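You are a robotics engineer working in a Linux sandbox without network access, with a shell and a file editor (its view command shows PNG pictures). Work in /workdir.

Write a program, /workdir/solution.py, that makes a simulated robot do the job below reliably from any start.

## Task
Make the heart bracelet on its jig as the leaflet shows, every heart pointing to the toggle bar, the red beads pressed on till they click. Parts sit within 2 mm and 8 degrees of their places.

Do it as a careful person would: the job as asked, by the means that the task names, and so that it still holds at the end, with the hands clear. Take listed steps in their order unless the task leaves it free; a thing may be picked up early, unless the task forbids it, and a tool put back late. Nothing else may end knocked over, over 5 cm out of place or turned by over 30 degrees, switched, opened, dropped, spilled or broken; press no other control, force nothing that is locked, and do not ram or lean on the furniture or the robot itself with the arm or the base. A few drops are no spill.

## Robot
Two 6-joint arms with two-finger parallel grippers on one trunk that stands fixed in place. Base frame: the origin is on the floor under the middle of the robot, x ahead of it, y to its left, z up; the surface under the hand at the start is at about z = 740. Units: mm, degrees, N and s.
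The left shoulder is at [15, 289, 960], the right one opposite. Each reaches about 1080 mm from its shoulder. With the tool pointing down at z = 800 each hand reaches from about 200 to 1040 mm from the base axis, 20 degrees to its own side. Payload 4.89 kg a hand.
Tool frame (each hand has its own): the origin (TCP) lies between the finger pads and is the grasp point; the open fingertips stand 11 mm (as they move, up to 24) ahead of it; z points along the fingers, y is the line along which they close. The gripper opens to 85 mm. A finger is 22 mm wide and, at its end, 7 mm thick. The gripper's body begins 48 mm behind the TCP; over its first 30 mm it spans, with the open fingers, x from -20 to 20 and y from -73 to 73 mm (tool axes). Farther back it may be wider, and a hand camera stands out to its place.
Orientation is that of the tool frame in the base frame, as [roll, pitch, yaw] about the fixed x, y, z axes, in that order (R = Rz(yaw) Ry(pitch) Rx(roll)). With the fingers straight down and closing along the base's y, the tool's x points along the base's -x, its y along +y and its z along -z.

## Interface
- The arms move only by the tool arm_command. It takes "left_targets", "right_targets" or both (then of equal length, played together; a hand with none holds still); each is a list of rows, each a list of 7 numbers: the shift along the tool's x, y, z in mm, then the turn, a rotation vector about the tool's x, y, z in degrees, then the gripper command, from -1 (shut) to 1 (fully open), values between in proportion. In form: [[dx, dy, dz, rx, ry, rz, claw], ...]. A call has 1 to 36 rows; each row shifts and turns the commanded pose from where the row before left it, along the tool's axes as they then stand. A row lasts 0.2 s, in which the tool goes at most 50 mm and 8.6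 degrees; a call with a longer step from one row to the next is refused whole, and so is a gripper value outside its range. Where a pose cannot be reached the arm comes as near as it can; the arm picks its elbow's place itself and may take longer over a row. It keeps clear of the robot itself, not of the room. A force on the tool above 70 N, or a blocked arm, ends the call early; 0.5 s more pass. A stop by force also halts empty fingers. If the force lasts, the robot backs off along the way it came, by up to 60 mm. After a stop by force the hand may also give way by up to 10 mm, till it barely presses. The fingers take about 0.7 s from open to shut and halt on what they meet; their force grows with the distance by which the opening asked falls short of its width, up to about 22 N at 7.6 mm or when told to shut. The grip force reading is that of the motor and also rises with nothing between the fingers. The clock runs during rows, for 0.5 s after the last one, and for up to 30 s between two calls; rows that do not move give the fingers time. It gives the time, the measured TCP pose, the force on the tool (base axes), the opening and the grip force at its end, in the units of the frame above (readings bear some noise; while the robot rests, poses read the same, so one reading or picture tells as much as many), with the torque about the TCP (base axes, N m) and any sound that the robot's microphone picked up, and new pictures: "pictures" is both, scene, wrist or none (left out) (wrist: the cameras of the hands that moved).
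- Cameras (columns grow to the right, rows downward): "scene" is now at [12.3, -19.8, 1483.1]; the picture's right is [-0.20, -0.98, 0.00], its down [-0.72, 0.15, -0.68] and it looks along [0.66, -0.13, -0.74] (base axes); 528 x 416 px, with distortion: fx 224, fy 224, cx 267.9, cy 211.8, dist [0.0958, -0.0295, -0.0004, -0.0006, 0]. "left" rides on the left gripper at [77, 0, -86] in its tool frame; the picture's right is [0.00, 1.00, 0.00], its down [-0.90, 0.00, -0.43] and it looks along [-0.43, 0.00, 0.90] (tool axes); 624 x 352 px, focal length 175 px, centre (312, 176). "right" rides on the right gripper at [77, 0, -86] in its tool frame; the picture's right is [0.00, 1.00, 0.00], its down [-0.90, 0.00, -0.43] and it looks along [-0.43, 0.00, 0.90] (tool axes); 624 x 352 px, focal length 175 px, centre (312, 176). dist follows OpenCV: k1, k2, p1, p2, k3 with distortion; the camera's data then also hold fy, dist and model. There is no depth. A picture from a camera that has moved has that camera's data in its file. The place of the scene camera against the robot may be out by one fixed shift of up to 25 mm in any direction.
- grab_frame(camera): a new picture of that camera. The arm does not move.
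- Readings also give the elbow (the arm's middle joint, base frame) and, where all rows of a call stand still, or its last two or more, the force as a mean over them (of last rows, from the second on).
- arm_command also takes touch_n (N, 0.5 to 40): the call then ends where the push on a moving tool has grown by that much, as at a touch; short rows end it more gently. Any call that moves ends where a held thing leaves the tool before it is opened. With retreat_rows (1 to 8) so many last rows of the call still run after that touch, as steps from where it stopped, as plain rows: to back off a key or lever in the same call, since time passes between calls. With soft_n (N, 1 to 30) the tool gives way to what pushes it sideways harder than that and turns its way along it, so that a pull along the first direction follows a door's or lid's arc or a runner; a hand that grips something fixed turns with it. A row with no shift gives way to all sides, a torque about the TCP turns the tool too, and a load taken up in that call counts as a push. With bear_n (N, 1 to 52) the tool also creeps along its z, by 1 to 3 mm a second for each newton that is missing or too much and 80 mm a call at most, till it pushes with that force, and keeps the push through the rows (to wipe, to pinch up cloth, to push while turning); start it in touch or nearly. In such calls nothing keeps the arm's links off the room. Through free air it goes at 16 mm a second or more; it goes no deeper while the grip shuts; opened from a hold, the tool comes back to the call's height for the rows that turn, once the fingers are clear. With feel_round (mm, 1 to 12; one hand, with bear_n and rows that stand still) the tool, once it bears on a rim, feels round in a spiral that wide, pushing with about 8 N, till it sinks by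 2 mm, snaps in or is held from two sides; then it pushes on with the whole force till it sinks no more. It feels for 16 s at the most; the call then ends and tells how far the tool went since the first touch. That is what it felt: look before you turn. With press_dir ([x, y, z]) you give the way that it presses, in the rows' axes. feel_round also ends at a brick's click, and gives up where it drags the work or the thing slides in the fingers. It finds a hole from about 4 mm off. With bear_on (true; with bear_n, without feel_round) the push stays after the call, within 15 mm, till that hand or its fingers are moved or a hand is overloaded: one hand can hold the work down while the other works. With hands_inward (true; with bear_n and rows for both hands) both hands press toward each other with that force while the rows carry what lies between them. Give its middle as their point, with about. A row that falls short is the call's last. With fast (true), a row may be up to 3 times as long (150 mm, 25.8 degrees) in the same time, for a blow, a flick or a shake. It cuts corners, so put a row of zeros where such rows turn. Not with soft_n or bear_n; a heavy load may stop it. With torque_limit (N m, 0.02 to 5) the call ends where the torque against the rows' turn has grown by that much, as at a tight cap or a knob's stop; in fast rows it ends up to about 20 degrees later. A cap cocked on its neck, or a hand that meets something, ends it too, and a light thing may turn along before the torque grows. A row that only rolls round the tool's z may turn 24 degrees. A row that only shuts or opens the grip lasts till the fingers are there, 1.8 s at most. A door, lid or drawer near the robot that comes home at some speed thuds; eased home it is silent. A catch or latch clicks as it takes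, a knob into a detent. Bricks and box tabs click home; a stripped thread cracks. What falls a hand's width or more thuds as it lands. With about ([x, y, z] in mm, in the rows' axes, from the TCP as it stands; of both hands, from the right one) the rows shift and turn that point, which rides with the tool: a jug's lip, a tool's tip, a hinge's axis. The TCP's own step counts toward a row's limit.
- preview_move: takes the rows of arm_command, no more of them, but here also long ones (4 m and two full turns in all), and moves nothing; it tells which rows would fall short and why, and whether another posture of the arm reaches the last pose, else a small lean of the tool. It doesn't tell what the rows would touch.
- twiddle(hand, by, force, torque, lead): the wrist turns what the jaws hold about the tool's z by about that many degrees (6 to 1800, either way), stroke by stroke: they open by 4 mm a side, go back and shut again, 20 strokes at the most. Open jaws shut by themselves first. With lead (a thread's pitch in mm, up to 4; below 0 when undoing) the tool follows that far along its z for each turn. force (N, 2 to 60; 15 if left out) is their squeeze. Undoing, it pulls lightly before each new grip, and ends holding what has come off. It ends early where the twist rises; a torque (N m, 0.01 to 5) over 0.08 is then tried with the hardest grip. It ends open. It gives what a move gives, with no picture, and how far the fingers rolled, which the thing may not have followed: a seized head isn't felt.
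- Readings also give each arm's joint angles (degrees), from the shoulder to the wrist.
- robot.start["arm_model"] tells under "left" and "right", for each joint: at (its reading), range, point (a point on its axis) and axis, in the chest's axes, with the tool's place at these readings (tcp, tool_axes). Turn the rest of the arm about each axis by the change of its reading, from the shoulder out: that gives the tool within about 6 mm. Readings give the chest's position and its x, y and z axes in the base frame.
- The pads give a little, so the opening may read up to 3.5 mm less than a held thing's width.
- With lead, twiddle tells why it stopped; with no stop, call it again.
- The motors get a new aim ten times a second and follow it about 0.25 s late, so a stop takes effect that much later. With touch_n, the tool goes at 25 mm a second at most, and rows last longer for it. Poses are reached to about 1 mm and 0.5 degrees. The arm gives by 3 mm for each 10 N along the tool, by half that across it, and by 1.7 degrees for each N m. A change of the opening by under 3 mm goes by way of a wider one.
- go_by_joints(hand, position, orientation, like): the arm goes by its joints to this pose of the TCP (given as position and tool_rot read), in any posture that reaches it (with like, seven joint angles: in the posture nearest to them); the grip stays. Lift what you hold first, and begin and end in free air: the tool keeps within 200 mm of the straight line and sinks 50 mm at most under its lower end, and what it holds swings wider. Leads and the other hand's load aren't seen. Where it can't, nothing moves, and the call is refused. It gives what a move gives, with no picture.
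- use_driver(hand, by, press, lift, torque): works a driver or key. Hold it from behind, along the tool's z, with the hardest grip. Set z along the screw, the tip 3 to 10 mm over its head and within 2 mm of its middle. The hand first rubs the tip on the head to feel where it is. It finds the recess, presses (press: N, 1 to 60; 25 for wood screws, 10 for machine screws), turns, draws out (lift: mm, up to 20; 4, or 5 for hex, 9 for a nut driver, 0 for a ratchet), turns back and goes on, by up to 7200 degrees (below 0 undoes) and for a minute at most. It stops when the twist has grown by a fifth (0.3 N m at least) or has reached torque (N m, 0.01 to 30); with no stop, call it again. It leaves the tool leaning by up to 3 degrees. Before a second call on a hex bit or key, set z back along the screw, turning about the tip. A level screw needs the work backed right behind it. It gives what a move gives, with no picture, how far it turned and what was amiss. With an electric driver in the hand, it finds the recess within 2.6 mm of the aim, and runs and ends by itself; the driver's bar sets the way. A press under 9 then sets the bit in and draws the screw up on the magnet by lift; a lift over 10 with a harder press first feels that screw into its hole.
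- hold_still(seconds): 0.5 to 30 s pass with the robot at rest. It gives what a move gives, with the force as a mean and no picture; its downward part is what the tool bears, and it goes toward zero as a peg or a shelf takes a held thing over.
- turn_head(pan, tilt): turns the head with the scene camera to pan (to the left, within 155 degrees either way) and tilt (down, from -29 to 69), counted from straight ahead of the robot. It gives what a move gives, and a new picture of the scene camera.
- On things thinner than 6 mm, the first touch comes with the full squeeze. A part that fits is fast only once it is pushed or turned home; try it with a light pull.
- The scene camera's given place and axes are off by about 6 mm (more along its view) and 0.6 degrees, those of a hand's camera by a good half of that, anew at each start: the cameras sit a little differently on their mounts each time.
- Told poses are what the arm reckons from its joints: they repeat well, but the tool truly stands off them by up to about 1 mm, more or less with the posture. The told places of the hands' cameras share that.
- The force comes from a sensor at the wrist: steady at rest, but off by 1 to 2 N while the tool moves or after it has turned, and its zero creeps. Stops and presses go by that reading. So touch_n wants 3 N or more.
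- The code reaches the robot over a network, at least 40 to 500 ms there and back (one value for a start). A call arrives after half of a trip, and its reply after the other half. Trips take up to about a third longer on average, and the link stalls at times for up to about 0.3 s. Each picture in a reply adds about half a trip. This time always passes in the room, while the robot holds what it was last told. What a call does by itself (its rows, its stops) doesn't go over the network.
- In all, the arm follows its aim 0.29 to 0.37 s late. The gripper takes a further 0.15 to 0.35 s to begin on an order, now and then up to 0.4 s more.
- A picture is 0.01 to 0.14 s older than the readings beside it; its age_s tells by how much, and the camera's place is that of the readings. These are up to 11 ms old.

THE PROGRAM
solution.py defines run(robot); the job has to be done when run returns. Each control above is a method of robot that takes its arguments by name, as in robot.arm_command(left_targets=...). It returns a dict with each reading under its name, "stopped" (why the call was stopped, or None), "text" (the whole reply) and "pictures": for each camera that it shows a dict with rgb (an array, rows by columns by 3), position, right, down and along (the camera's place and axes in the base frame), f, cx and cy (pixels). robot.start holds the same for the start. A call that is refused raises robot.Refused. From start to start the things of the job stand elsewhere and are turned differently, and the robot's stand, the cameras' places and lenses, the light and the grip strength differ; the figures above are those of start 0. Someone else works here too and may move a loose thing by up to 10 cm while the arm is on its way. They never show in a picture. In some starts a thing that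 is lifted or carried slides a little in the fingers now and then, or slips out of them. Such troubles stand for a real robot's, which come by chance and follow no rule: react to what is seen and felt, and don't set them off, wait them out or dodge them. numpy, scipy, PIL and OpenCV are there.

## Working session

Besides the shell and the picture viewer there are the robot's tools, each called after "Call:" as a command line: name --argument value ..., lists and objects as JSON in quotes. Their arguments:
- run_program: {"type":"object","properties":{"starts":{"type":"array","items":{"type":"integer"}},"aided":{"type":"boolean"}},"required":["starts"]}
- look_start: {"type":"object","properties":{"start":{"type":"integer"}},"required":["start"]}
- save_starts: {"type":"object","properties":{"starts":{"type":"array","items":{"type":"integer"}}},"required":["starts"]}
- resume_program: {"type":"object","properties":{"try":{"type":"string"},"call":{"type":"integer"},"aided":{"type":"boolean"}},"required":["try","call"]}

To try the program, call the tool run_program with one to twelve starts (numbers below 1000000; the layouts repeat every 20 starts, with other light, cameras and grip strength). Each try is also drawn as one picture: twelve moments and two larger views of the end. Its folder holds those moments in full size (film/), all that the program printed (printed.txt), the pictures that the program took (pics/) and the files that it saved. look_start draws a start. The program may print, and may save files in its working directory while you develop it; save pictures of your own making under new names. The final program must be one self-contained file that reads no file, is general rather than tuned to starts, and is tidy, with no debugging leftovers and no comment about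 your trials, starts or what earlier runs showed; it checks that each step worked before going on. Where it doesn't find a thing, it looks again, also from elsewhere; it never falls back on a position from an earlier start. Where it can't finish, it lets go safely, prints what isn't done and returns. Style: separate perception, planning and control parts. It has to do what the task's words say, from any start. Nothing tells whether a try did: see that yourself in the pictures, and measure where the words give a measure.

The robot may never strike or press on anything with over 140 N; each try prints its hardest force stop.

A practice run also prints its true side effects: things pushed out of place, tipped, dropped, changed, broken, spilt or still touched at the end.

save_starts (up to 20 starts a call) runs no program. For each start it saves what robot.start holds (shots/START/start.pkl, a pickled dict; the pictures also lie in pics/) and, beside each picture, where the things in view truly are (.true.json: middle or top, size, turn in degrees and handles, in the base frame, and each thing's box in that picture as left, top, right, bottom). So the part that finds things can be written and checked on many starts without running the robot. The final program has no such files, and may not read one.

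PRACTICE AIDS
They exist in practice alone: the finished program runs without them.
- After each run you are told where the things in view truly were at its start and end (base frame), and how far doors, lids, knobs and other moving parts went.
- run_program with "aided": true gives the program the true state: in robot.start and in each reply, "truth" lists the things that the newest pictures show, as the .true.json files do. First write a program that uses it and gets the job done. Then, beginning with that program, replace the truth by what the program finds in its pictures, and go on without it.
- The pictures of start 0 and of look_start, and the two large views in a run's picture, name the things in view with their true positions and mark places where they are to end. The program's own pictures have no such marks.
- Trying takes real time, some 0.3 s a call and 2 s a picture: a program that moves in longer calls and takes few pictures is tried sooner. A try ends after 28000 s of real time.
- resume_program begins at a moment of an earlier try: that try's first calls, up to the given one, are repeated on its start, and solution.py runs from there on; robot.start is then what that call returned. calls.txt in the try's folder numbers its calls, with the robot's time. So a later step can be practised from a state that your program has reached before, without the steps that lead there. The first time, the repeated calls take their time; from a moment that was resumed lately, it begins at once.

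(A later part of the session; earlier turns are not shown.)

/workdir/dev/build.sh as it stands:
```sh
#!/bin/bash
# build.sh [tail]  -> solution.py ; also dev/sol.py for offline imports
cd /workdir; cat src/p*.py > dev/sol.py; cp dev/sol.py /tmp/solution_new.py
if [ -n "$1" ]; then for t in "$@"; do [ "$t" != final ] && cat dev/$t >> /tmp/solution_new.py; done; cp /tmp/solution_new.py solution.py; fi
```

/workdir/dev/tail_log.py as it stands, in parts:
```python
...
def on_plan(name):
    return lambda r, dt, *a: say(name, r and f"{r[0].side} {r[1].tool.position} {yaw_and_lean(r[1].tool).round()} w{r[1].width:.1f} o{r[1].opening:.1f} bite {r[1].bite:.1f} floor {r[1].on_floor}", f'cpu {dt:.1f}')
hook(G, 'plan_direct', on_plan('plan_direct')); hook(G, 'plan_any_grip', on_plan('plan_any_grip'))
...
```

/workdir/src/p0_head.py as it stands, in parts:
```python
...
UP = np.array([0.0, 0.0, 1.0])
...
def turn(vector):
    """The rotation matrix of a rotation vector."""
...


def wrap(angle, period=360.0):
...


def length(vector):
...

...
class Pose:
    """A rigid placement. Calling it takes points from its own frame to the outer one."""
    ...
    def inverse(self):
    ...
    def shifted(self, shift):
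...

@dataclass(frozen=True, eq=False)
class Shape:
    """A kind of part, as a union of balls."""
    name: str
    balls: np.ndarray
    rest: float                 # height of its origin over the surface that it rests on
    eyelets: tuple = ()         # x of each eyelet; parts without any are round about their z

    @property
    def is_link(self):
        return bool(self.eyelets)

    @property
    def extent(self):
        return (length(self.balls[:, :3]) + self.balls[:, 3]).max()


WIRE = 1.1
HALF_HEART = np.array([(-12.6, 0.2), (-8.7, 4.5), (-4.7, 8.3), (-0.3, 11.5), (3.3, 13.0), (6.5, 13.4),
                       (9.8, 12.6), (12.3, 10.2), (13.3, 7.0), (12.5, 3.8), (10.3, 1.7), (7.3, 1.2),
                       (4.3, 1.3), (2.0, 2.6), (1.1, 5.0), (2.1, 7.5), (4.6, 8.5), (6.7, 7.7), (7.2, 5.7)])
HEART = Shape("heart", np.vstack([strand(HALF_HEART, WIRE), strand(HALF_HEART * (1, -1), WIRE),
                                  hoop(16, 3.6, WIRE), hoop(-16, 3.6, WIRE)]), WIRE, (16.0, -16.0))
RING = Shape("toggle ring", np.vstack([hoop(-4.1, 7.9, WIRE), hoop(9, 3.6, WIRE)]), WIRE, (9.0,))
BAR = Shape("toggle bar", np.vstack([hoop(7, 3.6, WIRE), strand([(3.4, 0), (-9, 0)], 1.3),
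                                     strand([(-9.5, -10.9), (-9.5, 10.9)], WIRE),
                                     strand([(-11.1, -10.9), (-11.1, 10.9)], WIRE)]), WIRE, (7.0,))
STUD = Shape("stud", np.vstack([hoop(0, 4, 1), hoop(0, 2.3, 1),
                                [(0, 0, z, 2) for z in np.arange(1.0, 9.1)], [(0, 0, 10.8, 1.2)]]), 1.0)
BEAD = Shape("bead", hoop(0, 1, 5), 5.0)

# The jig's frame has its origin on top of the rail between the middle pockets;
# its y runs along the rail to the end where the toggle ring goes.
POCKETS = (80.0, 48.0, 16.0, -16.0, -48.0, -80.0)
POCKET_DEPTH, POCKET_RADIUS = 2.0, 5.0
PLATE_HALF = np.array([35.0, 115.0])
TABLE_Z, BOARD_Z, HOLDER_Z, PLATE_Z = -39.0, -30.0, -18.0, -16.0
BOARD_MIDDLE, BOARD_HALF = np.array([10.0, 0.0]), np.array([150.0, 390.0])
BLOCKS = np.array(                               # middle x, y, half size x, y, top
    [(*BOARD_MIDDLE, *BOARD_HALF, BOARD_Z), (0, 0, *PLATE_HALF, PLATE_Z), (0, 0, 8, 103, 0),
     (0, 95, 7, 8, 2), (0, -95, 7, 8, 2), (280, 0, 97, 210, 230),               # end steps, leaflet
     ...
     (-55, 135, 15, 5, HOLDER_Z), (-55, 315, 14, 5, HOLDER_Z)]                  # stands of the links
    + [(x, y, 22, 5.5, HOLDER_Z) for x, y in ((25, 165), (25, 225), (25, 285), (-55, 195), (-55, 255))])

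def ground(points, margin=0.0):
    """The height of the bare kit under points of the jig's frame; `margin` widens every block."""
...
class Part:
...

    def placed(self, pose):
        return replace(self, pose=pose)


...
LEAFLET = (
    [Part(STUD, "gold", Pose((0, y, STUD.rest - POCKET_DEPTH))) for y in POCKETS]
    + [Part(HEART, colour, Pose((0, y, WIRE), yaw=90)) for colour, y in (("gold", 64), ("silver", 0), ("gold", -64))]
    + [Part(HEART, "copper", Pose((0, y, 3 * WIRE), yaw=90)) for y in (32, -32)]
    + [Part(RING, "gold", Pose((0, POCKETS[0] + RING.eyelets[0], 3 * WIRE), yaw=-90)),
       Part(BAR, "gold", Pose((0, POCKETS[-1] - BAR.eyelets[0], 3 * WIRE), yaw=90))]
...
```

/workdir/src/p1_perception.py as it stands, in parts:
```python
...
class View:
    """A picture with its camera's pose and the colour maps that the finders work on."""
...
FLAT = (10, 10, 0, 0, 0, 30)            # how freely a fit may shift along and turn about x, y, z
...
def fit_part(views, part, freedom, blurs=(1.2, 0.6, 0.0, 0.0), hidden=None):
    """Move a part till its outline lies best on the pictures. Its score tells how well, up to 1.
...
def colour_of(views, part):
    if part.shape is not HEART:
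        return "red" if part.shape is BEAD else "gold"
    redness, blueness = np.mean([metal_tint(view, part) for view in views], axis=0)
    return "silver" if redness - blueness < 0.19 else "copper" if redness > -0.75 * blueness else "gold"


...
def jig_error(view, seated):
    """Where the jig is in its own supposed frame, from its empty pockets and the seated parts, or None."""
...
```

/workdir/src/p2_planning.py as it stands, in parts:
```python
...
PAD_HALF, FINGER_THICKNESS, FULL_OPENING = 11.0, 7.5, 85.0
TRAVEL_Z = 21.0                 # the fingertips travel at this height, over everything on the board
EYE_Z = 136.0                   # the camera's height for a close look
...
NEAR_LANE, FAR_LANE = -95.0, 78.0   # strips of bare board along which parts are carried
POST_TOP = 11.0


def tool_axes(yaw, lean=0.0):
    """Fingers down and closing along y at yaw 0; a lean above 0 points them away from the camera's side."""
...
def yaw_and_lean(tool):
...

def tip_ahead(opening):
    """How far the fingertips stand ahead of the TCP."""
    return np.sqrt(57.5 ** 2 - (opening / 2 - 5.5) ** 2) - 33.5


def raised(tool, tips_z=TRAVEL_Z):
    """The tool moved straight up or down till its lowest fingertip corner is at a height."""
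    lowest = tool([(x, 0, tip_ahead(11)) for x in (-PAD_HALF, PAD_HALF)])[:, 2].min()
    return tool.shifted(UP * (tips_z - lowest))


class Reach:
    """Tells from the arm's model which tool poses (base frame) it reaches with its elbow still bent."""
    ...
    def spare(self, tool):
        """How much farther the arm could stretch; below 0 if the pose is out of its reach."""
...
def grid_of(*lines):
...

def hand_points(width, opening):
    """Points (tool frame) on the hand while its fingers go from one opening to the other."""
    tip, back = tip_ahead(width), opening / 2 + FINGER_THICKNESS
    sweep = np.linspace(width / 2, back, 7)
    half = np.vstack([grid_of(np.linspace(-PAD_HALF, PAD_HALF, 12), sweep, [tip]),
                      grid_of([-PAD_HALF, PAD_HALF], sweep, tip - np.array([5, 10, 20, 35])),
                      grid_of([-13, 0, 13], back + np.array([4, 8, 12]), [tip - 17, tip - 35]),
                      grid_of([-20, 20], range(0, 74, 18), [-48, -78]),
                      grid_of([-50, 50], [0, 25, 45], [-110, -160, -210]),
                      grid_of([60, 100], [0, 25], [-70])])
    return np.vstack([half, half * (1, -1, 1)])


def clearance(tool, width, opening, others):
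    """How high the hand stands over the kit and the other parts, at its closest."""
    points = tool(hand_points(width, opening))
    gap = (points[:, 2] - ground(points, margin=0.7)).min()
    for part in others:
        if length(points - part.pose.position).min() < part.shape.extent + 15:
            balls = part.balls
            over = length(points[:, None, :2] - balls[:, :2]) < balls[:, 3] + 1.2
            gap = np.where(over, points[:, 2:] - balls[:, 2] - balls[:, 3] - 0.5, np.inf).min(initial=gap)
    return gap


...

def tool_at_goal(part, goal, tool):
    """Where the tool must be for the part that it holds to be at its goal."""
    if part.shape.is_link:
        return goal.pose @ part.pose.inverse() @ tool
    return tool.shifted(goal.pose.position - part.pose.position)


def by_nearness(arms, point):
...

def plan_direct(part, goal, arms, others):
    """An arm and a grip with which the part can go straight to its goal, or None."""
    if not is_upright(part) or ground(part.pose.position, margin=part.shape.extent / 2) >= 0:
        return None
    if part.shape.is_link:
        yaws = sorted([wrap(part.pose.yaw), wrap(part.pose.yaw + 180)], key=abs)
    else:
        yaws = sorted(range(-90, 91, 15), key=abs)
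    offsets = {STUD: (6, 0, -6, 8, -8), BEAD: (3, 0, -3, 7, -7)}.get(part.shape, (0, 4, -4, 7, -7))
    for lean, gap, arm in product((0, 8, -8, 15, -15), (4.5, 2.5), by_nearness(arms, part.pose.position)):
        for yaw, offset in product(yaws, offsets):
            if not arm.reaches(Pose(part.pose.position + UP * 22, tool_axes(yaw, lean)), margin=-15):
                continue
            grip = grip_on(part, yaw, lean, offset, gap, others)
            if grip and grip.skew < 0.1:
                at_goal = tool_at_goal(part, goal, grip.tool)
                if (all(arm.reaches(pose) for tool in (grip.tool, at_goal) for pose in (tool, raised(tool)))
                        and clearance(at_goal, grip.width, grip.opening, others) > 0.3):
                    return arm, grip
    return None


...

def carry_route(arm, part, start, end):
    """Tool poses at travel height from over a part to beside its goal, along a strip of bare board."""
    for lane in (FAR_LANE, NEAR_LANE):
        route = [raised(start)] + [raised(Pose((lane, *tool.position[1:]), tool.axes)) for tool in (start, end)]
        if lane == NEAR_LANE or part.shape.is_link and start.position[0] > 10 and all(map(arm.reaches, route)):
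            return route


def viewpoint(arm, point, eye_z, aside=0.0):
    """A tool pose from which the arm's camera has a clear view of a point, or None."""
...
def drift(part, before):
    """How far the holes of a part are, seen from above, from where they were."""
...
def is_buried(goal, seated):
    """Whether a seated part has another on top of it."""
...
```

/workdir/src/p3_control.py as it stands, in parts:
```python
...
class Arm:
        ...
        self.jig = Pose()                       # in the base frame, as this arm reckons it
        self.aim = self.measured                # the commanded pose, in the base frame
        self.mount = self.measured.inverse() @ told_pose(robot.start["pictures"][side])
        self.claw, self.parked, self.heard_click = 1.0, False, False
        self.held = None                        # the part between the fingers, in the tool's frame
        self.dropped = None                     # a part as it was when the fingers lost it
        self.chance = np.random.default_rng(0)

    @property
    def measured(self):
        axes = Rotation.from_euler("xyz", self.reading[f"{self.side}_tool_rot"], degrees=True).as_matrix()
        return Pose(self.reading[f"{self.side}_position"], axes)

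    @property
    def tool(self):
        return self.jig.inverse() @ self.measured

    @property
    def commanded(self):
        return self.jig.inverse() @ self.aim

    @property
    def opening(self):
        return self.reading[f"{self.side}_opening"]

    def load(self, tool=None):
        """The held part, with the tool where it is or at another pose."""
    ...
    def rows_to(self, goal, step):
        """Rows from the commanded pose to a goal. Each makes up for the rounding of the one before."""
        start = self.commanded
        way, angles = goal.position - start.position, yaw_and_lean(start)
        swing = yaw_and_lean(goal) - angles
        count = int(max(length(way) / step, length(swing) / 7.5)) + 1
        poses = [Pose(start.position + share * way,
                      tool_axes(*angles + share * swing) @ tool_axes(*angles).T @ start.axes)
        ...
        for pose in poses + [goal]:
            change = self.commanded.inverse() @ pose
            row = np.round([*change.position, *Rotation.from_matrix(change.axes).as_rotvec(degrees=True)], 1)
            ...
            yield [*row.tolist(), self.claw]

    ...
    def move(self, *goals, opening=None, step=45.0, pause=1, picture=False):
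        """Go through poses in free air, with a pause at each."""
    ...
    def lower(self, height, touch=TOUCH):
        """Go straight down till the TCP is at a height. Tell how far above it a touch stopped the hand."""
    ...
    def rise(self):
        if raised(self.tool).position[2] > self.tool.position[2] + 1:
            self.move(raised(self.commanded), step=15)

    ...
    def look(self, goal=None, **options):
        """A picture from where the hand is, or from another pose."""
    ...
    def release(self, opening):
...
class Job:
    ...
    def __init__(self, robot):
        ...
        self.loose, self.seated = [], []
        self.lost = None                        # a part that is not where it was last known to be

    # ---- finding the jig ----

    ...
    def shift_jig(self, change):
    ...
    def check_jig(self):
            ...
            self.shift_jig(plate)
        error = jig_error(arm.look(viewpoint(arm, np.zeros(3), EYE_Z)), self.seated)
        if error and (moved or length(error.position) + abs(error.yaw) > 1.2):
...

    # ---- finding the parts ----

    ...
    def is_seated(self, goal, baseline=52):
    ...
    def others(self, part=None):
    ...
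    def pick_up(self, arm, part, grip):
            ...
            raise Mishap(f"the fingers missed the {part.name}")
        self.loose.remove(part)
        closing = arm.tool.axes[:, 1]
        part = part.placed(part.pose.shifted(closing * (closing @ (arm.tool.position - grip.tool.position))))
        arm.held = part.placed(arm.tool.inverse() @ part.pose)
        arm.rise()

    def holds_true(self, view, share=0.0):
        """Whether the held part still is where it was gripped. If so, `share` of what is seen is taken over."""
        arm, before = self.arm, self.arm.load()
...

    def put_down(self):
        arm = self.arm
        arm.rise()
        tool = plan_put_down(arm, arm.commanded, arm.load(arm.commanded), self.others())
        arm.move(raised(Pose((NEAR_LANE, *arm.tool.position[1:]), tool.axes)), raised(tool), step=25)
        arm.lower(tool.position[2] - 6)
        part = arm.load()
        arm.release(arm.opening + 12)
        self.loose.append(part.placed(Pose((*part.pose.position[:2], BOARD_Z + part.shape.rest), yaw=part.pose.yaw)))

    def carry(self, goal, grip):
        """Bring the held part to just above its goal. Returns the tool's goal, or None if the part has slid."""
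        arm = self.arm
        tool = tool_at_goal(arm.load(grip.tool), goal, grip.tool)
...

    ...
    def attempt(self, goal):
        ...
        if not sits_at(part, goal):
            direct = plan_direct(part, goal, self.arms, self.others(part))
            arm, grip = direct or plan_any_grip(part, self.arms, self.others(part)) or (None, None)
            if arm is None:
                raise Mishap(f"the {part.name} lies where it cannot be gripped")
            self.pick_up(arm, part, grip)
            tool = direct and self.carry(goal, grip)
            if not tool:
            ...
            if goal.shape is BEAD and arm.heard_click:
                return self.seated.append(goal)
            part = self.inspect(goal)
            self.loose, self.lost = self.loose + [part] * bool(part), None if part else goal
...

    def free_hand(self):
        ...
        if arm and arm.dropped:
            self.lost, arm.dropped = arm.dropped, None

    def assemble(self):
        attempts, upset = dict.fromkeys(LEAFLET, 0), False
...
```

```bash
cd /workdir; python3 - <<'EOF'
p=open('src/p1_perception.py').read()
p=p.replace("redness > -0.75 * blueness","redness > -0.7 * blueness")
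open('src/p1_perception.py','w').write(p)

p=open('src/p0_head.py').read()
p=p.replace('''BLOCKS = np.array( ''','''HEART_STANDS = ((-55, 195), (-55, 255), (25, 165), (25, 225), (25, 285))
BLOCKS = np.array( ''').replace('''for x, y in ((25, 165), (25, 225), (25, 285), (-55, 195), (-55, 255))])''','''for x, y in HEART_STANDS])''')
p=p.replace('''    def placed(self, pose):''','''    @property
    def bottom(self):
        balls = self.balls
        return (balls[:, 2] - balls[:, 3]).min()

    @property
    def tilt(self):
        """Links are the same on both faces."""
        return abs(wrap(self.pose.tilt, 180)) if self.shape.is_link else self.pose.tilt

    def placed(self, pose):''')
open('src/p0_head.py','w').write(p)

p=open('src/p2_planning.py').read()
p=p.replace('''POST_TOP = 11.0
''','''POST_TOP = 11.0
BEVEL = 2.3                     # the pads grip only from so far behind the fingertips
LEANS = (0, 12, -12, 25, -25, 38, -40, 46, -55)         # the camera allows no more than the last but one
''')
p=p.replace('''def tip_ahead(opening):''','''def between(start, end, share):
    """A tool pose on the way from one to another; yaw and lean change evenly."""
    angles = yaw_and_lean(start)
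    swing = tool_axes(*angles + share * (yaw_and_lean(end) - angles)) @ tool_axes(*angles).T
    return Pose(start.position + share * (end.position - start.position), swing @ start.axes)


def tip_ahead(opening):''')
p=p.replace("grid_of([-50, 50], [0, 25, 45], [-110, -160, -210]),","grid_of([-50, 50], [0, 25, 50], [-110, -160, -210, -290]),")
old=p[p.index('@dataclass\nclass Grip'):p.index('def tool_at_goal')]
new='''@dataclass
class Grip:
    tool: Pose
    width: float                # of the part between the pads
    opening: float              # of the fingers on their way in and out
    bite: float                 # how far the fingertips reach past the contacts
    overlap: float              # and how far the pads' sides do
    skew: float                 # how far the two contacts are from lying opposite, as a slope
    on_floor: bool              # whether the fingertips must come down on the ground first

    def resembles(self, other):
        return (np.abs(yaw_and_lean(self.tool) - yaw_and_lean(other.tool)) < (20, 10)).all()


def is_upright(part):
    return part.tilt < 1


def grips_on(part, yaw, lean, offsets, gaps, others):
    """The grips at a yaw and lean, with the part `offsets` off the pads' middle and `gaps` spare on each side."""
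    balls, axes = part.balls, tool_axes(yaw, lean)
    if part.shape is STUD and part.tilt < 50:
        balls = balls[np.isin(STUD.balls[:, 2], (7, 8, 9))]
    local = balls[:, :3] @ axes
    sides = [sign * local[:, 1] + balls[:, 3] for sign in (1, -1)]
    contacts = np.array([local[side > side.max() - 0.15].mean(0) for side in sides])
    width = sides[0].max() + sides[1].max()
    skew = length((contacts[0] - contacts[1])[::2]) / width
    depth = contacts[:, 2].max() + (3.4 if part.shape is BEAD else 3.8) - tip_ahead(width)
    for gap, offset in product(gaps, offsets) if skew < 0.35 else ():
        tool = Pose(axes @ (contacts[:, 0].mean() - offset, (sides[0].max() - sides[1].max()) / 2, depth), axes)
        room = clearance(tool, width, width + 2 * gap, others)
        tool = tool.shifted(UP * max(0.0, -room))
        across, _, along = tool.local(contacts @ axes.T).T
        bite, overlap = tip_ahead(width) - along.max(), PAD_HALF - np.abs(across).max()
        if bite > BEVEL and overlap > -1.4:
            yield Grip(tool, width, width + 2 * gap, bite, overlap, skew, room < 0.8)


'''
p=p.replace(old,new)
old=p[p.index('def plan_direct'):p.index('def carry_route')]
new='''def plan_direct(part, goal, arms, others, failed):
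    """An arm and a grip with which the part can go straight to its goal, or None."""
    if not is_upright(part) or ground(part.pose.position, margin=part.shape.extent / 2) >= 0:
        return None
    if part.shape.is_link:
        yaws = sorted([wrap(part.pose.yaw), wrap(part.pose.yaw + 180)], key=abs)
    else:
        yaws = sorted(range(-90, 91, 15), key=abs)
    offsets = {STUD: (6, 0, -6, 8, -8), BEAD: (3, 0, -3, 7, -7)}.get(part.shape, (0, 4, -4, 7, -7))
    for lean, gap, arm, yaw in product((0, 8, -8, 15, -15), (4.5, 2.5), by_nearness(arms, part.pose.position), yaws):
        if not arm.reaches(Pose(part.pose.position + UP * 22, tool_axes(yaw, lean)), margin=-15):
            continue
        for grip in grips_on(part, yaw, lean, offsets, [gap], others):
            at_goal = tool_at_goal(part, goal, grip.tool)
            if (grip.skew < 0.1 and grip.bite > 3 and grip.overlap > 2.5 and sum(map(grip.resembles, failed)) < 2
                    and all(arm.reaches(pose) for tool in (grip.tool, at_goal) for pose in (tool, raised(tool)))
                    and clearance(at_goal, grip.width, grip.opening, others) > 0.3):
                return arm, grip
    return None


def leaned(part, tool, lean):
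    """A held part with the tool at the origin, at yaw 0 and another lean."""
    return part.placed(Pose(axes=tool_axes(0, lean)) @ tool.inverse() @ part.pose)


def plan_any_grip(part, arms, others, failed):
    """An arm and the surest grip with which an awkwardly lying part can be set down better, or None.

    A link that lies flat is too low for the pads, except for their corners when the hand leans far.
    """
    def doubt(grip):
        yaw, lean = yaw_and_lean(grip.tool)
        tilt = min(leaned(part, grip.tool, other).tilt for other in LEANS)
        return (12 * grip.skew - min(grip.bite, 3.5) - min(grip.overlap, 4) / 2 - (grip.opening - grip.width) / 10
                + max(tilt, 15) / (60 if part.shape.is_link else 12) + abs(yaw) / 300 + abs(lean) / 150
                + 3 * sum(map(grip.resembles, failed)))

    step = 15 if part.shape is BEAD or part.shape is STUD and is_upright(part) else 4
    grips = [grip for lean, yaw in product(LEANS, range(-150, 151, step))
             for grip in grips_on(part, yaw, lean, np.array([0, 5, 8, -7, 10.5]) * (np.sign(lean) or 1), (4.5, 2), others)
             if grip.overlap > 1.5 or abs(lean) > 45]
    best = (np.inf, None)
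    for grip, arm in product(sorted(grips, key=doubt), by_nearness(arms, part.pose.position)):
        if doubt(grip) >= best[0]:
            break
        if arm.reaches(grip.tool) and arm.reaches(raised(grip.tool)):
            drawback = plan_put_down(arm, grip.tool, part, others)[0]
            best = min(best, (doubt(grip) + round(drawback / 2), (arm, grip)), key=lambda option: option[0])
    return best[1]


def plan_put_down(arm, tool, part, others):
    """How to set a held part down where it is easy to grip: upright, and a link on a free stand.

    Returns a measure of what falls short of that, and the tool's poses on the way.
    """
    yaw, lean = yaw_and_lean(tool)
    width = max(part.shape.extent, 2 * np.abs(tool.local(part.balls[:, :3])[:, 1]).max())
    options = []
    for new_lean in {*LEANS, round(lean)}:
        held = leaned(part, tool, new_lean)
        places = [((NEAR_LANE, y, BOARD_Z), new_yaw, 4.0 * part.shape.is_link)
                  for y, new_yaw in product((0, 45, -45, 90, -90), (90, -90, 0, yaw))]
        if part.shape.is_link and held.tilt < 10:
            places += [((x, y, HOLDER_Z), wrap(facing - held.pose.yaw), 0.0)
                       for (x, y), facing in product(HEART_STANDS, (0, 180))]
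        for spot, new_yaw, drawback in places:
            room = min([30] + [length((other.pose.position - spot)[:2]) - other.shape.extent for other in others])
            foot = turn(UP * new_yaw) @ (*held.pose.position[:2], held.bottom)
            end = Pose(spot - foot, tool_axes(new_yaw, new_lean))
            drawback += (max(held.tilt - 15, 0) / 12 + max(22 - room, 0) + abs(new_lean - lean) / 400
                         + abs(new_yaw - yaw) / 600 + length(end.position - tool.position) / 1500)
            options.append((drawback, end, held))
    for drawback, end, held in sorted(options, key=lambda option: option[0]):
        hang = max(raised(Pose(axes=end.axes), 0).position[2] * -1 - held.bottom,
                   tool.position[2] - raised(tool, 0).position[2] - part.bottom, 0)
        route = [raised(pose, TRAVEL_Z + 4 + hang) for pose in (tool, end)]
        end = end.shifted(UP * max(0, -clearance(end, width, width + 12, others)))
        if end.position[2] < route[1].position[2] - 25 and arm.reaches(end) and all(
                arm.reaches(pose) and clearance(pose, width, width, others) > 5
                for pose in (between(*route, share) for share in (0.25, 0.5, 0.75, 1))):
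            return drawback, [*route, end]
    return 100.0, [raised(tool), raised(tool), tool]


'''
p=p.replace(old,new)
open('src/p2_planning.py','w').write(p)

p=open('src/p3_control.py').read()
old=p[p.index('        start = self.commanded\n        way, angles'):p.index('            change = self.commanded.inverse() @ pose')]
new='''        start = self.commanded
        way, swing = goal.position - start.position, yaw_and_lean(goal) - yaw_and_lean(start)
        count = int(max(length(way) / step, length(swing) / 7.5)) + 1
        for pose in [between(start, goal, share) for share in np.arange(1, count) / count] + [goal]:
'''
p=p.replace(old,new)
old=p[p.index('    def put_down(self):'):p.index('    def carry(self')]
new='''    def put_down(self):
        arm = self.arm
        arm.rise()
        *route, end = plan_put_down(arm, arm.commanded, arm.load(arm.commanded), self.others())[1]
        arm.move(*route, step=25)
        arm.move(end.shifted(UP * 9), step=15)
        arm.lower(end.position[2] - 5)
        part = arm.load()
        arm.release(arm.opening + 12)
        x, y, _ = part.pose.position
        self.loose.append(part.placed(Pose((x, y, ground((x, y)) + part.shape.rest), yaw=part.pose.yaw)))

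'''
p=p.replace(old,new)
p=p.replace('''        self.lost = None                        # a part that is not where it was last known to be
''','''        self.lost = None                        # a part that is not where it was last known to be
        self.failed = []                        # the grips that have not held since the last step was done
''')
p=p.replace('''            direct = plan_direct(part, goal, self.arms, self.others(part))
            arm, grip = direct or plan_any_grip(part, self.arms, self.others(part)) or (None, None)
''','''            direct = plan_direct(part, goal, self.arms, self.others(part), self.failed)
            arm, grip = direct or plan_any_grip(part, self.arms, self.others(part), self.failed) or (None, None)
''')
p=p.replace('''            self.pick_up(arm, part, grip)
''','''            self.failed.append(grip)
            self.pick_up(arm, part, grip)
            self.failed.pop()
''')
p=p.replace('''                return self.seated.append(goal)
''','''                return self.tick_off(goal)
''').replace('''        self.loose.remove(part)
        self.seated.append(goal)

''','''        self.loose.remove(part)
        self.tick_off(goal)

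    def tick_off(self, goal):
        self.seated.append(goal)
        self.failed.clear()

''')
p=p.replace('''            self.lost, arm.dropped = arm.dropped, None
''','''            self.lost, arm.dropped = arm.dropped, None
            arm.release(25)
''')
old=p[p.index('        error = jig_error(arm.look('):p.index('    # ---- finding the parts')]
new='''        view = arm.look(viewpoint(arm, np.zeros(3), EYE_Z))
        error = jig_error(view, self.seated)
        if error and (moved or length(error.position) + abs(error.yaw) > 1.2):
            self.shift_jig(error)
            view = View(view.picture, error.inverse() @ view.pose)
        for goal in [goal for goal in self.seated if not is_buried(goal, self.seated)]:
            seen = fit_part([view], goal, FLAT)
            if not (seen.score > 0.6 and drift(seen, goal) < 1 or self.is_seated(goal) or self.is_seated(goal, 32)):
                self.seated.remove(goal)
                self.loose.append(goal.placed(goal.pose))

'''
p=p.replace(old,new)
open('src/p3_control.py','w').write(p)
EOF
dev/build.sh; cat > dev/pl.py <<'EOF'
from dl import *
class A:
    def __init__(s,side,J):
        st=pickle.load(open('/workdir/shots/0/start.pkl','rb'));s.side=side;s.reach=Reach(st,side);s.jig=Pose((*J,779))
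    def reaches(s,t,margin=0): return s.reach.spare(s.jig@t)>=margin
def kit():
    L=[Part(STUD,'gold',Pose((-55,-160-36*k,-19))) for k in range(6)]+[Part(HEART,c,Pose((x,y,-16.9))) for c,x,y in (('gold',25,285),('silver',25,165),('gold',-55,195),('copper',25,225),('copper',-55,255))]
    L+=[Part(RING,'gold',Pose((-55,315,-16.9))),Part(BAR,'gold',Pose((-53,135,-16.9)))]+[Part(BEAD,'red',Pose((25,-160-36*k,-13))) for k in range(6)]
    return L
def desc(r): return r and f"{r[0].side} yl {yaw_and_lean(r[1].tool).round()} w{r[1].width:.1f} o{r[1].opening:.1f} bite {r[1].bite:.1f} ov {r[1].overlap:.1f} sk {r[1].skew:.2f} floor {r[1].on_floor}"
if __name__=='__main__':
  for J in ((790,-130),(790,70),(640,70)):
    arms=[A('left',J),A('right',J)];L=kit();print(J)
    for k,g in enumerate(LEAFLET):
        r=plan_direct(L[k],g,arms,L[k+1:]+LEAFLET[:k],[])
        if k in(0,5,6,9,11,12,13,18) or not r: print('  ',g.name,desc(r))
    rng=np.random.default_rng(1)
    for k,pos in ((6,(-95,0,-28.9)),(6,(78,100,-28.9)),(8,(-22,-60,-14.9)),(11,(-95,200,-28.9)),(12,(-95,0,-28.9)),(12,(-50,0,-28.9)),(2,(-95,-200,-25.5)),(2,(-95,-100,-25.5)),(3,(-22,30,-11.5))):
        for yaw in (5,70,140,-100,-175):
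            p=L[k].placed(Pose(pos,turn(UP*yaw)@turn((0,107*(k<6),0))));o=L[k+1:]+LEAFLET[:k]
            t=time.time();r=plan_any_grip(p,arms,o,[])
            d=r and plan_put_down(r[0],r[1].tool,p,o)
            print(p.name,pos,yaw,desc(r),d and f"-> {d[0]:.1f} {d[1][2].position.round()} {yaw_and_lean(d[1][2]).round()} tilt {p.placed(d[1][2]@r[1].tool.inverse()@p.pose).tilt:.0f} h {d[1][0].position[2]:.0f}",f'{time.time()-t:.1f}s')
EOF
cd dev; timeout 550 python3 pl.py 2>&1 | head -70
```

```text
(no output)
```

```bash
cd /workdir/dev; pgrep -af pl.py; timeout 100 python3 -u pl.py 2>&1 | head -40
```

```text
(790, -130)
   gold stud right yl [-0.  0.] w4.0 o13.0 bite 3.8 ov 5.0 sk 0.00 floor False
   gold stud right yl [-0.  0.] w4.0 o13.0 bite 3.8 ov 5.0 sk 0.00 floor False
   gold heart left yl [-0.  0.] w29.0 o38.0 bite 3.8 ov 11.0 sk 0.00 floor False
   copper heart left yl [-0.  0.] w29.0 o38.0 bite 3.8 ov 11.0 sk 0.00 floor False
   gold toggle ring left yl [-0.  0.] w18.0 o27.0 bite 3.8 ov 11.0 sk 0.00 floor False
   gold toggle bar right yl [-0.  0.] w24.0 o33.0 bite 3.8 ov 11.0 sk 0.00 floor False
   red bead right yl [-0.  0.] w12.0 o21.0 bite 3.4 ov 8.0 sk 0.00 floor False
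   red bead right yl [-0.  0.] w12.0 o21.0 bite 3.4 ov 8.0 sk 0.00 floor False
gold heart (-95, 0, -28.9) 5 right yl [ 2. 46.] w29.0 o38.0 bite 2.5 ov -0.9 sk 0.00 floor True -> 0.2 [ 24. 285.   6.] [-3. 46.] tilt 0 h 50 4.2s
gold heart (-95, 0, -28.9) 70 right yl [70. 46.] w29.0 o38.0 bite 2.5 ov -0.9 sk 0.00 floor True -> 0.3 [ 24. 285.   6.] [-0. 46.] tilt 0 h 50 4.8s
gold heart (-95, 0, -28.9) 140 left yl [ 50. -55.] w41.4 o50.4 bite 2.9 ov -0.7 sk 0.00 floor True -> 0.3 [ 25. 294.   4.] [ 90. -55.] tilt 0 h 48 5.2s
gold heart (-95, 0, -28.9) -100 right yl [-10.  46.] w41.4 o50.4 bite 2.5 ov -0.9 sk 0.00 floor True -> 0.4 [ 25. 279.   8.] [90. 46.] tilt 0 h 50 4.6s
gold heart (-95, 0, -28.9) -175 right yl [ 2. 46.] w29.0 o38.0 bite 2.5 ov -0.9 sk 0.00 floor True -> 0.2 [ 12. 285.   6.] [-3. 46.] tilt 0 h 50 4.2s
gold heart (78, 100, -28.9) 5 right yl [ 2. 46.] w29.0 o38.0 bite 2.5 ov -0.9 sk 0.00 floor True -> 0.1 [ 24. 285.   6.] [-3. 46.] tilt 0 h 50 7.0s
gold heart (78, 100, -28.9) 70 left yl [-102.   46.] w28.9 o37.9 bite 2.4 ov -1.2 sk 0.02 floor True -> 0.3 [ 13. 284.   6.] [ 8. 46.] tilt 0 h 50 7.0s
gold heart (78, 100, -28.9) 140 right yl [-130.  -55.] w41.4 o50.4 bite 2.9 ov -0.7 sk 0.00 floor True -> 0.2 [ 25. 276.   4.] [-90. -55.] tilt 0 h 48 8.3s
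gold heart (78, 100, -28.9) -100 right yl [-10.  46.] w41.4 o50.4 bite 2.4 ov -1.0 sk 0.00 floor True -> 0.3 [ 25. 279.   8.] [90. 46.] tilt 0 h 50 7.7s
gold heart (78, 100, -28.9) -175 right yl [ 2. 46.] w29.0 o38.0 bite 2.5 ov -0.9 sk 0.00 floor True -> 0.1 [ 12. 285.   6.] [-3. 46.] tilt 0 h 50 6.8s
gold heart (-22, -60, -14.9) 5 None None 18.2s
gold heart (-22, -60, -14.9) 70 None None 16.8s
```

```bash
cd /workdir; python3 - <<'EOF'
p=open('src/p2_planning.py').read()
p=p.replace('''def hand_points(width, opening):''','''@cache
def hand_points(width, opening):''')
p=p.replace('''    points = tool(hand_points(width, opening))
    gap = (points[:, 2] - ground(points, margin=0.7)).min()
    for part in others:
        if length(points - part.pose.position).min() < part.shape.extent + 15:
            balls = part.balls
            over = length(points[:, None, :2] - balls[:, :2]) < balls[:, 3] + 1.2
            gap = np.where(over, points[:, 2:] - balls[:, 2] - balls[:, 3] - 0.5, np.inf).min(initial=gap)
    return gap
''','''    points = tool(hand_points(round(width, 1), round(opening, 1)))
    gap = (points[:, 2] - ground(points, margin=0.7)).min()
    points = points[points[:, 2] < TRAVEL_Z + 10]
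    for part in others:
        near = points[np.abs(points - part.pose.position)[:, :2].max(1) < part.shape.extent + 2]
        if len(near):
            balls = part.balls
            over = length(near[:, None, :2] - balls[:, :2]) < balls[:, 3] + 1.2
            gap = np.where(over, near[:, 2:] - balls[:, 2] - balls[:, 3] - 0.5, np.inf).min(initial=gap)
    return gap
''')
p=p.replace('''def raised(tool, tips_z=TRAVEL_Z):
    """The tool moved straight up or down till its lowest fingertip corner is at a height."""
    lowest = tool([(x, 0, tip_ahead(11)) for x in (-PAD_HALF, PAD_HALF)])[:, 2].min()
    return tool.shifted(UP * (tips_z - lowest))
''','''def raised(tool, height=TRAVEL_Z, held=None):
    """The tool moved straight up or down till its fingertips, and a part held in its frame, just clear a height."""
    lowest = tool([(x, 0, tip_ahead(11)) for x in (-PAD_HALF, PAD_HALF)])[:, 2].min()
    if held:
        lowest = min(lowest, held.placed(tool @ held.pose).bottom)
    return tool.shifted(UP * (height - lowest))
''')
old=p[p.index('def leaned('):p.index('def plan_any_grip')]
p=p.replace(old,'''def in_hand(part, tool):
    return part.placed(tool.inverse() @ part.pose)


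def leaned(held, lean):
    """A held part with the tool at the origin, at yaw 0 and a lean."""
    return held.placed(Pose(axes=tool_axes(0, lean)) @ held.pose)


''')
p=p.replace("tilt = min(leaned(part, grip.tool, other).tilt for other in LEANS)","tilt = min(leaned(in_hand(part, grip.tool), other).tilt for other in (lean, min(LEANS), max(LEANS), 25, 0, -25))")
p=p.replace('''    for grip, arm in product(sorted(grips, key=doubt), by_nearness(arms, part.pose.position)):
        if doubt(grip) >= best[0]:
            break
        if arm.reaches(grip.tool) and arm.reaches(raised(grip.tool)):
            drawback = plan_put_down(arm, grip.tool, part, others)[0]
            best = min(best, (doubt(grip) + round(drawback / 2), (arm, grip)), key=lambda option: option[0])
    return best[1]
''','''    options = [(arm, grip) for grip, arm in product(sorted(grips, key=doubt), by_nearness(arms, part.pose.position))
               if arm.reaches(grip.tool) and arm.reaches(raised(grip.tool))]
    for arm, grip in options[:30]:
        if doubt(grip) < best[0]:
            drawback = plan_put_down(arm, grip.tool, in_hand(part, grip.tool), grip.width, others)[0]
            best = min(best, (doubt(grip) + round(drawback / 2), (arm, grip)), key=lambda option: option[0])
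    return best[1]
''')
old=p[p.index('def plan_put_down'):p.index('def carry_route')]
p=p.replace(old,'''def plan_put_down(arm, tool, held, width, others):
    """How to set a held part down where it is easy to grip: upright, and a link on a free stand.

    Returns a measure of what falls short of that, and the tool's poses on the way.
    """
    yaw, lean = yaw_and_lean(tool)
    options = []
    for new_lean in {*LEANS, round(lean)}:
        part = leaned(held, new_lean)
        places = [((NEAR_LANE, y, BOARD_Z), new_yaw, 4.0 * part.shape.is_link)
                  for y, new_yaw in product((0, 45, -45, 90, -90), (90, -90, 0))]
        if part.shape.is_link and part.tilt < 10:
            places += [((x, y, HOLDER_Z), wrap(facing - part.pose.yaw), 0.0)
                       for (x, y), facing in product(HEART_STANDS, (0, 180))]
        for spot, new_yaw, drawback in places:
            room = min([22] + [length((other.pose.position - spot)[:2]) - other.shape.extent for other in others])
            end = Pose(spot - turn(UP * new_yaw) @ (*part.pose.position[:2], part.bottom), tool_axes(new_yaw, new_lean))
            effort = abs(new_lean - lean) / 400 + abs(new_yaw - yaw) / 600 + length(end.position - tool.position) / 1500
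            options.append((drawback + max(part.tilt - 15, 0) / 12 + 22 - room + effort, end))
    for drawback, end in sorted(options, key=lambda option: option[0]):
        route = [raised(pose, TRAVEL_Z + 4, held) for pose in (tool, end)]
        on_the_way = (between(*route, share) for share in (0.25, 0.5, 0.75, 1))
        if arm.reaches(end) and all(arm.reaches(pose) and clearance(pose, 0, 40, []) > 5 for pose in on_the_way):
            fall = max(0.0, -clearance(end, width, width + 12, others))
            if fall < 9:
                return drawback, [*route, end.shifted(UP * fall)]
    return 100.0, [raised(tool), raised(tool).shifted(-UP * 9)]


''')
open('src/p2_planning.py','w').write(p)
p=open('src/p3_control.py').read()
p=p.replace("plan_put_down(arm, arm.commanded, arm.load(arm.commanded), self.others())","plan_put_down(arm, arm.commanded, arm.held, arm.opening, self.others())")
p=p.replace("arm.held = part.placed(arm.tool.inverse() @ part.pose)","arm.held = in_hand(part, arm.tool)")
p=p.replace('''        if raised(self.tool).position[2] > self.tool.position[2] + 1:
            self.move(raised(self.commanded), step=15)''','''        if raised(self.tool, held=self.held).position[2] > self.tool.position[2] + 1:
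            self.move(raised(self.commanded, held=self.held), step=15)''')
open('src/p3_control.py','w').write(p)
EOF
dev/build.sh; cd dev; sed -i 's/plan_put_down(r\[0\],r\[1\].tool,p,o)/plan_put_down(r[0],r[1].tool,in_hand(p,r[1].tool),r[1].width,o)/; s/d\[1\]\[2\]/d[1][-1]/g; s/(8,(-22,-60,-14.9))/(8,(-30,-60,-14.9))/; s/((790,-130),(790,70),(640,70))/((790,70),)/; s/(5,70,140,-100,-175)/(5,70,140,-100)/' pl.py;  timeout 300 python3 -u pl.py 2>&1 | head -50
```

```text
(790, 70)
   gold stud left yl [-0.  0.] w4.0 o13.0 bite 3.8 ov 5.0 sk 0.00 floor False
   gold stud right yl [-0.  0.] w4.0 o13.0 bite 3.8 ov 5.0 sk 0.00 floor False
   gold heart left yl [-0.  0.] w29.0 o38.0 bite 3.8 ov 11.0 sk 0.00 floor False
   copper heart left yl [-0.  0.] w29.0 o38.0 bite 3.8 ov 11.0 sk 0.00 floor False
   gold toggle ring left yl [-0.  0.] w18.0 o27.0 bite 3.8 ov 11.0 sk 0.00 floor False
   gold toggle bar left yl [-0.  0.] w24.0 o33.0 bite 3.8 ov 11.0 sk 0.00 floor False
   red bead right yl [15.  8.] w11.9 o20.9 bite 3.1 ov 7.9 sk 0.02 floor True
   red bead right yl [-0.  0.] w12.0 o21.0 bite 3.4 ov 8.0 sk 0.00 floor False
gold heart (-95, 0, -28.9) 5 left yl [ 2. 46.] w29.0 o38.0 bite 2.5 ov -0.9 sk 0.00 floor True -> 0.2 [ 24. 285.   6.] [-3. 46.] tilt 0 h 50 2.7s
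gold heart (-95, 0, -28.9) 70 left yl [70. 46.] w29.0 o38.0 bite 2.5 ov -0.9 sk 0.00 floor True -> 0.3 [ 24. 285.   6.] [-0. 46.] tilt 0 h 50 3.0s
gold heart (-95, 0, -28.9) 140 left yl [ 50. -55.] w41.4 o50.4 bite 2.9 ov -0.7 sk 0.00 floor True -> 0.3 [ 25. 294.   4.] [ 90. -55.] tilt 0 h 48 3.2s
gold heart (-95, 0, -28.9) -100 left yl [-10.  46.] w41.4 o50.4 bite 2.5 ov -0.9 sk 0.00 floor True -> 0.3 [ 25. 291.   5.] [-90.  46.] tilt 0 h 50 2.9s
gold heart (78, 100, -28.9) 5 left yl [ 2. 46.] w29.0 o38.0 bite 2.5 ov -0.9 sk 0.00 floor True -> 0.1 [ 24. 285.   6.] [-3. 46.] tilt 0 h 50 2.7s
gold heart (78, 100, -28.9) 70 left yl [-110.   46.] w29.0 o38.0 bite 2.5 ov -0.9 sk 0.00 floor True -> 0.3 [ 12. 285.   6.] [-0. 46.] tilt 0 h 50 3.1s
gold heart (78, 100, -28.9) 140 left yl [-130.  -55.] w41.4 o50.4 bite 2.9 ov -0.7 sk 0.00 floor True -> 0.2 [ 25. 276.   4.] [-90. -55.] tilt 0 h 48 3.2s
gold heart (78, 100, -28.9) -100 left yl [-10.  46.] w41.4 o50.4 bite 2.4 ov -1.0 sk 0.00 floor True -> 0.3 [ 25. 291.   5.] [-90.  46.] tilt 0 h 50 3.1s
gold heart (-30, -60, -14.9) 5 None None 3.4s
gold heart (-30, -60, -14.9) 70 None None 3.3s
gold heart (-30, -60, -14.9) 140 right yl [146. -55.] w29.0 o38.0 bite 2.8 ov -1.2 sk 0.03 floor True -> 4.2 [-94. -80.   1.] [ 90. -40.] tilt 15 h 48 4.0s
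gold heart (-30, -60, -14.9) -100 left yl [-10.  46.] w41.4 o45.4 bite 2.4 ov -1.0 sk 0.00 floor True -> 0.3 [ 25. 171.   5.] [-90.  46.] tilt 0 h 50 3.6s
gold toggle ring (-95, 200, -28.9) 5 left yl [ 18. -55.] w18.0 o27.0 bite 2.9 ov -0.7 sk 0.00 floor True -> 0.3 [-61. 253.   5.] [-167.  -55.] tilt 0 h 48 2.9s
gold toggle ring (-95, 200, -28.9) 70 left yl [-18.  46.] w26.8 o35.8 bite 2.4 ov -1.1 sk 0.02 floor True -> 0.1 [-55. 202.   6.] [-88.  46.] tilt 0 h 50 2.7s
gold toggle ring (-95, 200, -28.9) 140 left yl [-34. -55.] w18.0 o27.0 bite 2.6 ov -1.2 sk 0.01 floor True -> 0.2 [-69. 194.   5.] [-174.  -55.] tilt 0 h 48 3.1s
gold toggle ring (-95, 200, -28.9) -100 left yl [-10.  46.] w26.8 o35.8 bite 2.5 ov -0.9 sk 0.00 floor True -> 0.2 [-55. 202.   6.] [-90.  46.] tilt 0 h 50 2.6s
gold toggle bar (-95, 0, -28.9) 5 left yl [126. -55.] w26.9 o35.9 bite 2.9 ov -0.8 sk 0.01 floor True -> 0.1 [-61. 199.   5.] [121. -55.] tilt 0 h 48 4.1s
gold toggle bar (-95, 0, -28.9) 70 right yl [-50. -55.] w26.9 o35.9 bite 2.9 ov -0.8 sk 0.01 floor True -> 0.3 [ 20. 161.   5.] [-120.  -55.] tilt 0 h 48 4.2s
gold toggle bar (-95, 0, -28.9) 140 left yl [ 50. -55.] w23.9 o32.9 bite 2.9 ov -0.7 sk 0.00 floor True -> 0.2 [-55. 205.   5.] [ 90. -55.] tilt 0 h 48 4.2s
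gold toggle bar (-95, 0, -28.9) -100 left yl [-10.  46.] w23.9 o32.9 bite 2.5 ov -0.9 sk 0.00 floor True -> 0.3 [-55. 202.   7.] [-90.  46.] tilt 0 h 50 4.1s
gold toggle bar (-50, 0, -28.9) 5 left yl [ 6. 46.] w24.0 o33.0 bite 2.4 ov -1.1 sk 0.02 floor True -> 0.1 [  8. 165.   7.] [ 1. 46.] tilt 0 h 50 5.1s
gold toggle bar (-50, 0, -28.9) 70 None None 4.8s
gold toggle bar (-50, 0, -28.9) 140 None None 5.6s
gold toggle bar (-50, 0, -28.9) -100 None None 5.0s
gold stud (-95, -200, -25.5) 5 right yl [  6. -40.] w10.0 o19.0 bite 3.5 ov 2.7 sk 0.01 floor True -> 2.5 [-111.  -90.   -4.] [-0. 25.] tilt 42 h 51 3.8s
gold stud (-95, -200, -25.5) 70 right yl [-110.   38.] w10.0 o19.0 bite 3.5 ov 2.8 sk 0.00 floor True -> 2.7 [ -95. -106.   -4.] [-90. -25.] tilt 44 h 51 4.5s
gold stud (-95, -200, -25.5) 140 right yl [-38.  38.] w10.0 o19.0 bite 3.5 ov 2.6 sk 0.03 floor True -> 2.7 [-79. -90.  -4.] [ -0. -25.] tilt 44 h 51 5.9s
gold stud (-95, -200, -25.5) -100 right yl [78. 38.] w10.0 o19.0 bite 3.5 ov 2.6 sk 0.03 floor True -> 2.7 [-95. -74.  -4.] [ 90. -25.] tilt 44 h 51 4.8s
gold stud (-95, -100, -25.5) 5 right yl [  6. -25.] w10.0 o19.0 bite 2.4 ov 5.3 sk 0.01 floor True -> 2.6 [-113.  -90.   -4.] [-0. 38.] tilt 44 h 52 5.5s
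gold stud (-95, -100, -25.5) 70 left yl [ 70. -55.] w10.0 o19.0 bite 3.7 ov 2.9 sk 0.00 floor True -> 1.2 [ -95. -106.   -4.] [90. 25.] tilt 27 h 48 4.4s
gold stud (-95, -100, -25.5) 140 right yl [-38.  38.] w10.0 o19.0 bite 3.5 ov 2.6 sk 0.03 floor True -> 2.7 [-79. -90.  -4.] [ -0. -25.] tilt 44 h 51 5.4s
gold stud (-95, -100, -25.5) -100 right yl [78. 38.] w10.0 o19.0 bite 3.5 ov 2.6 sk 0.03 floor True -> 2.6 [-95. -74.  -4.] [ 90. -25.] tilt 44 h 51 5.3s
gold stud (-22, 30, -11.5) 5 left yl [  6. -25.] w10.0 o19.0 bite 3.6 ov 2.8 sk 0.01 floor True -> 3.7 [-111.   45.   -4.] [-0. 25.] tilt 57 h 52 6.6s
gold stud (-22, 30, -11.5) 70 None None 3.7s
gold stud (-22, 30, -11.5) 140 left yl [-22.   0.] w9.6 o18.6 bite 3.8 ov 3.5 sk 0.10 floor True -> 3.6 [-95.  34.  -7.] [-90. -55.] tilt 55 h 49 4.7s
gold stud (-22, 30, -11.5) -100 None None 3.4s
```

```bash
cd /workdir; sed -i 's/if fall < 9:/if fall < (20 if held.shape is STUD else 9):/' src/p2_planning.py; sed -i "s/bite {r\[1\].bite:.1f} floor/bite {r[1].bite:.1f} ov {r[1].overlap:.1f} floor/" dev/tail_log.py; dev/build.sh tail_log.py; python3 -c "import ast;ast.parse(open('solution.py').read())"
```

```text
(no output)
```

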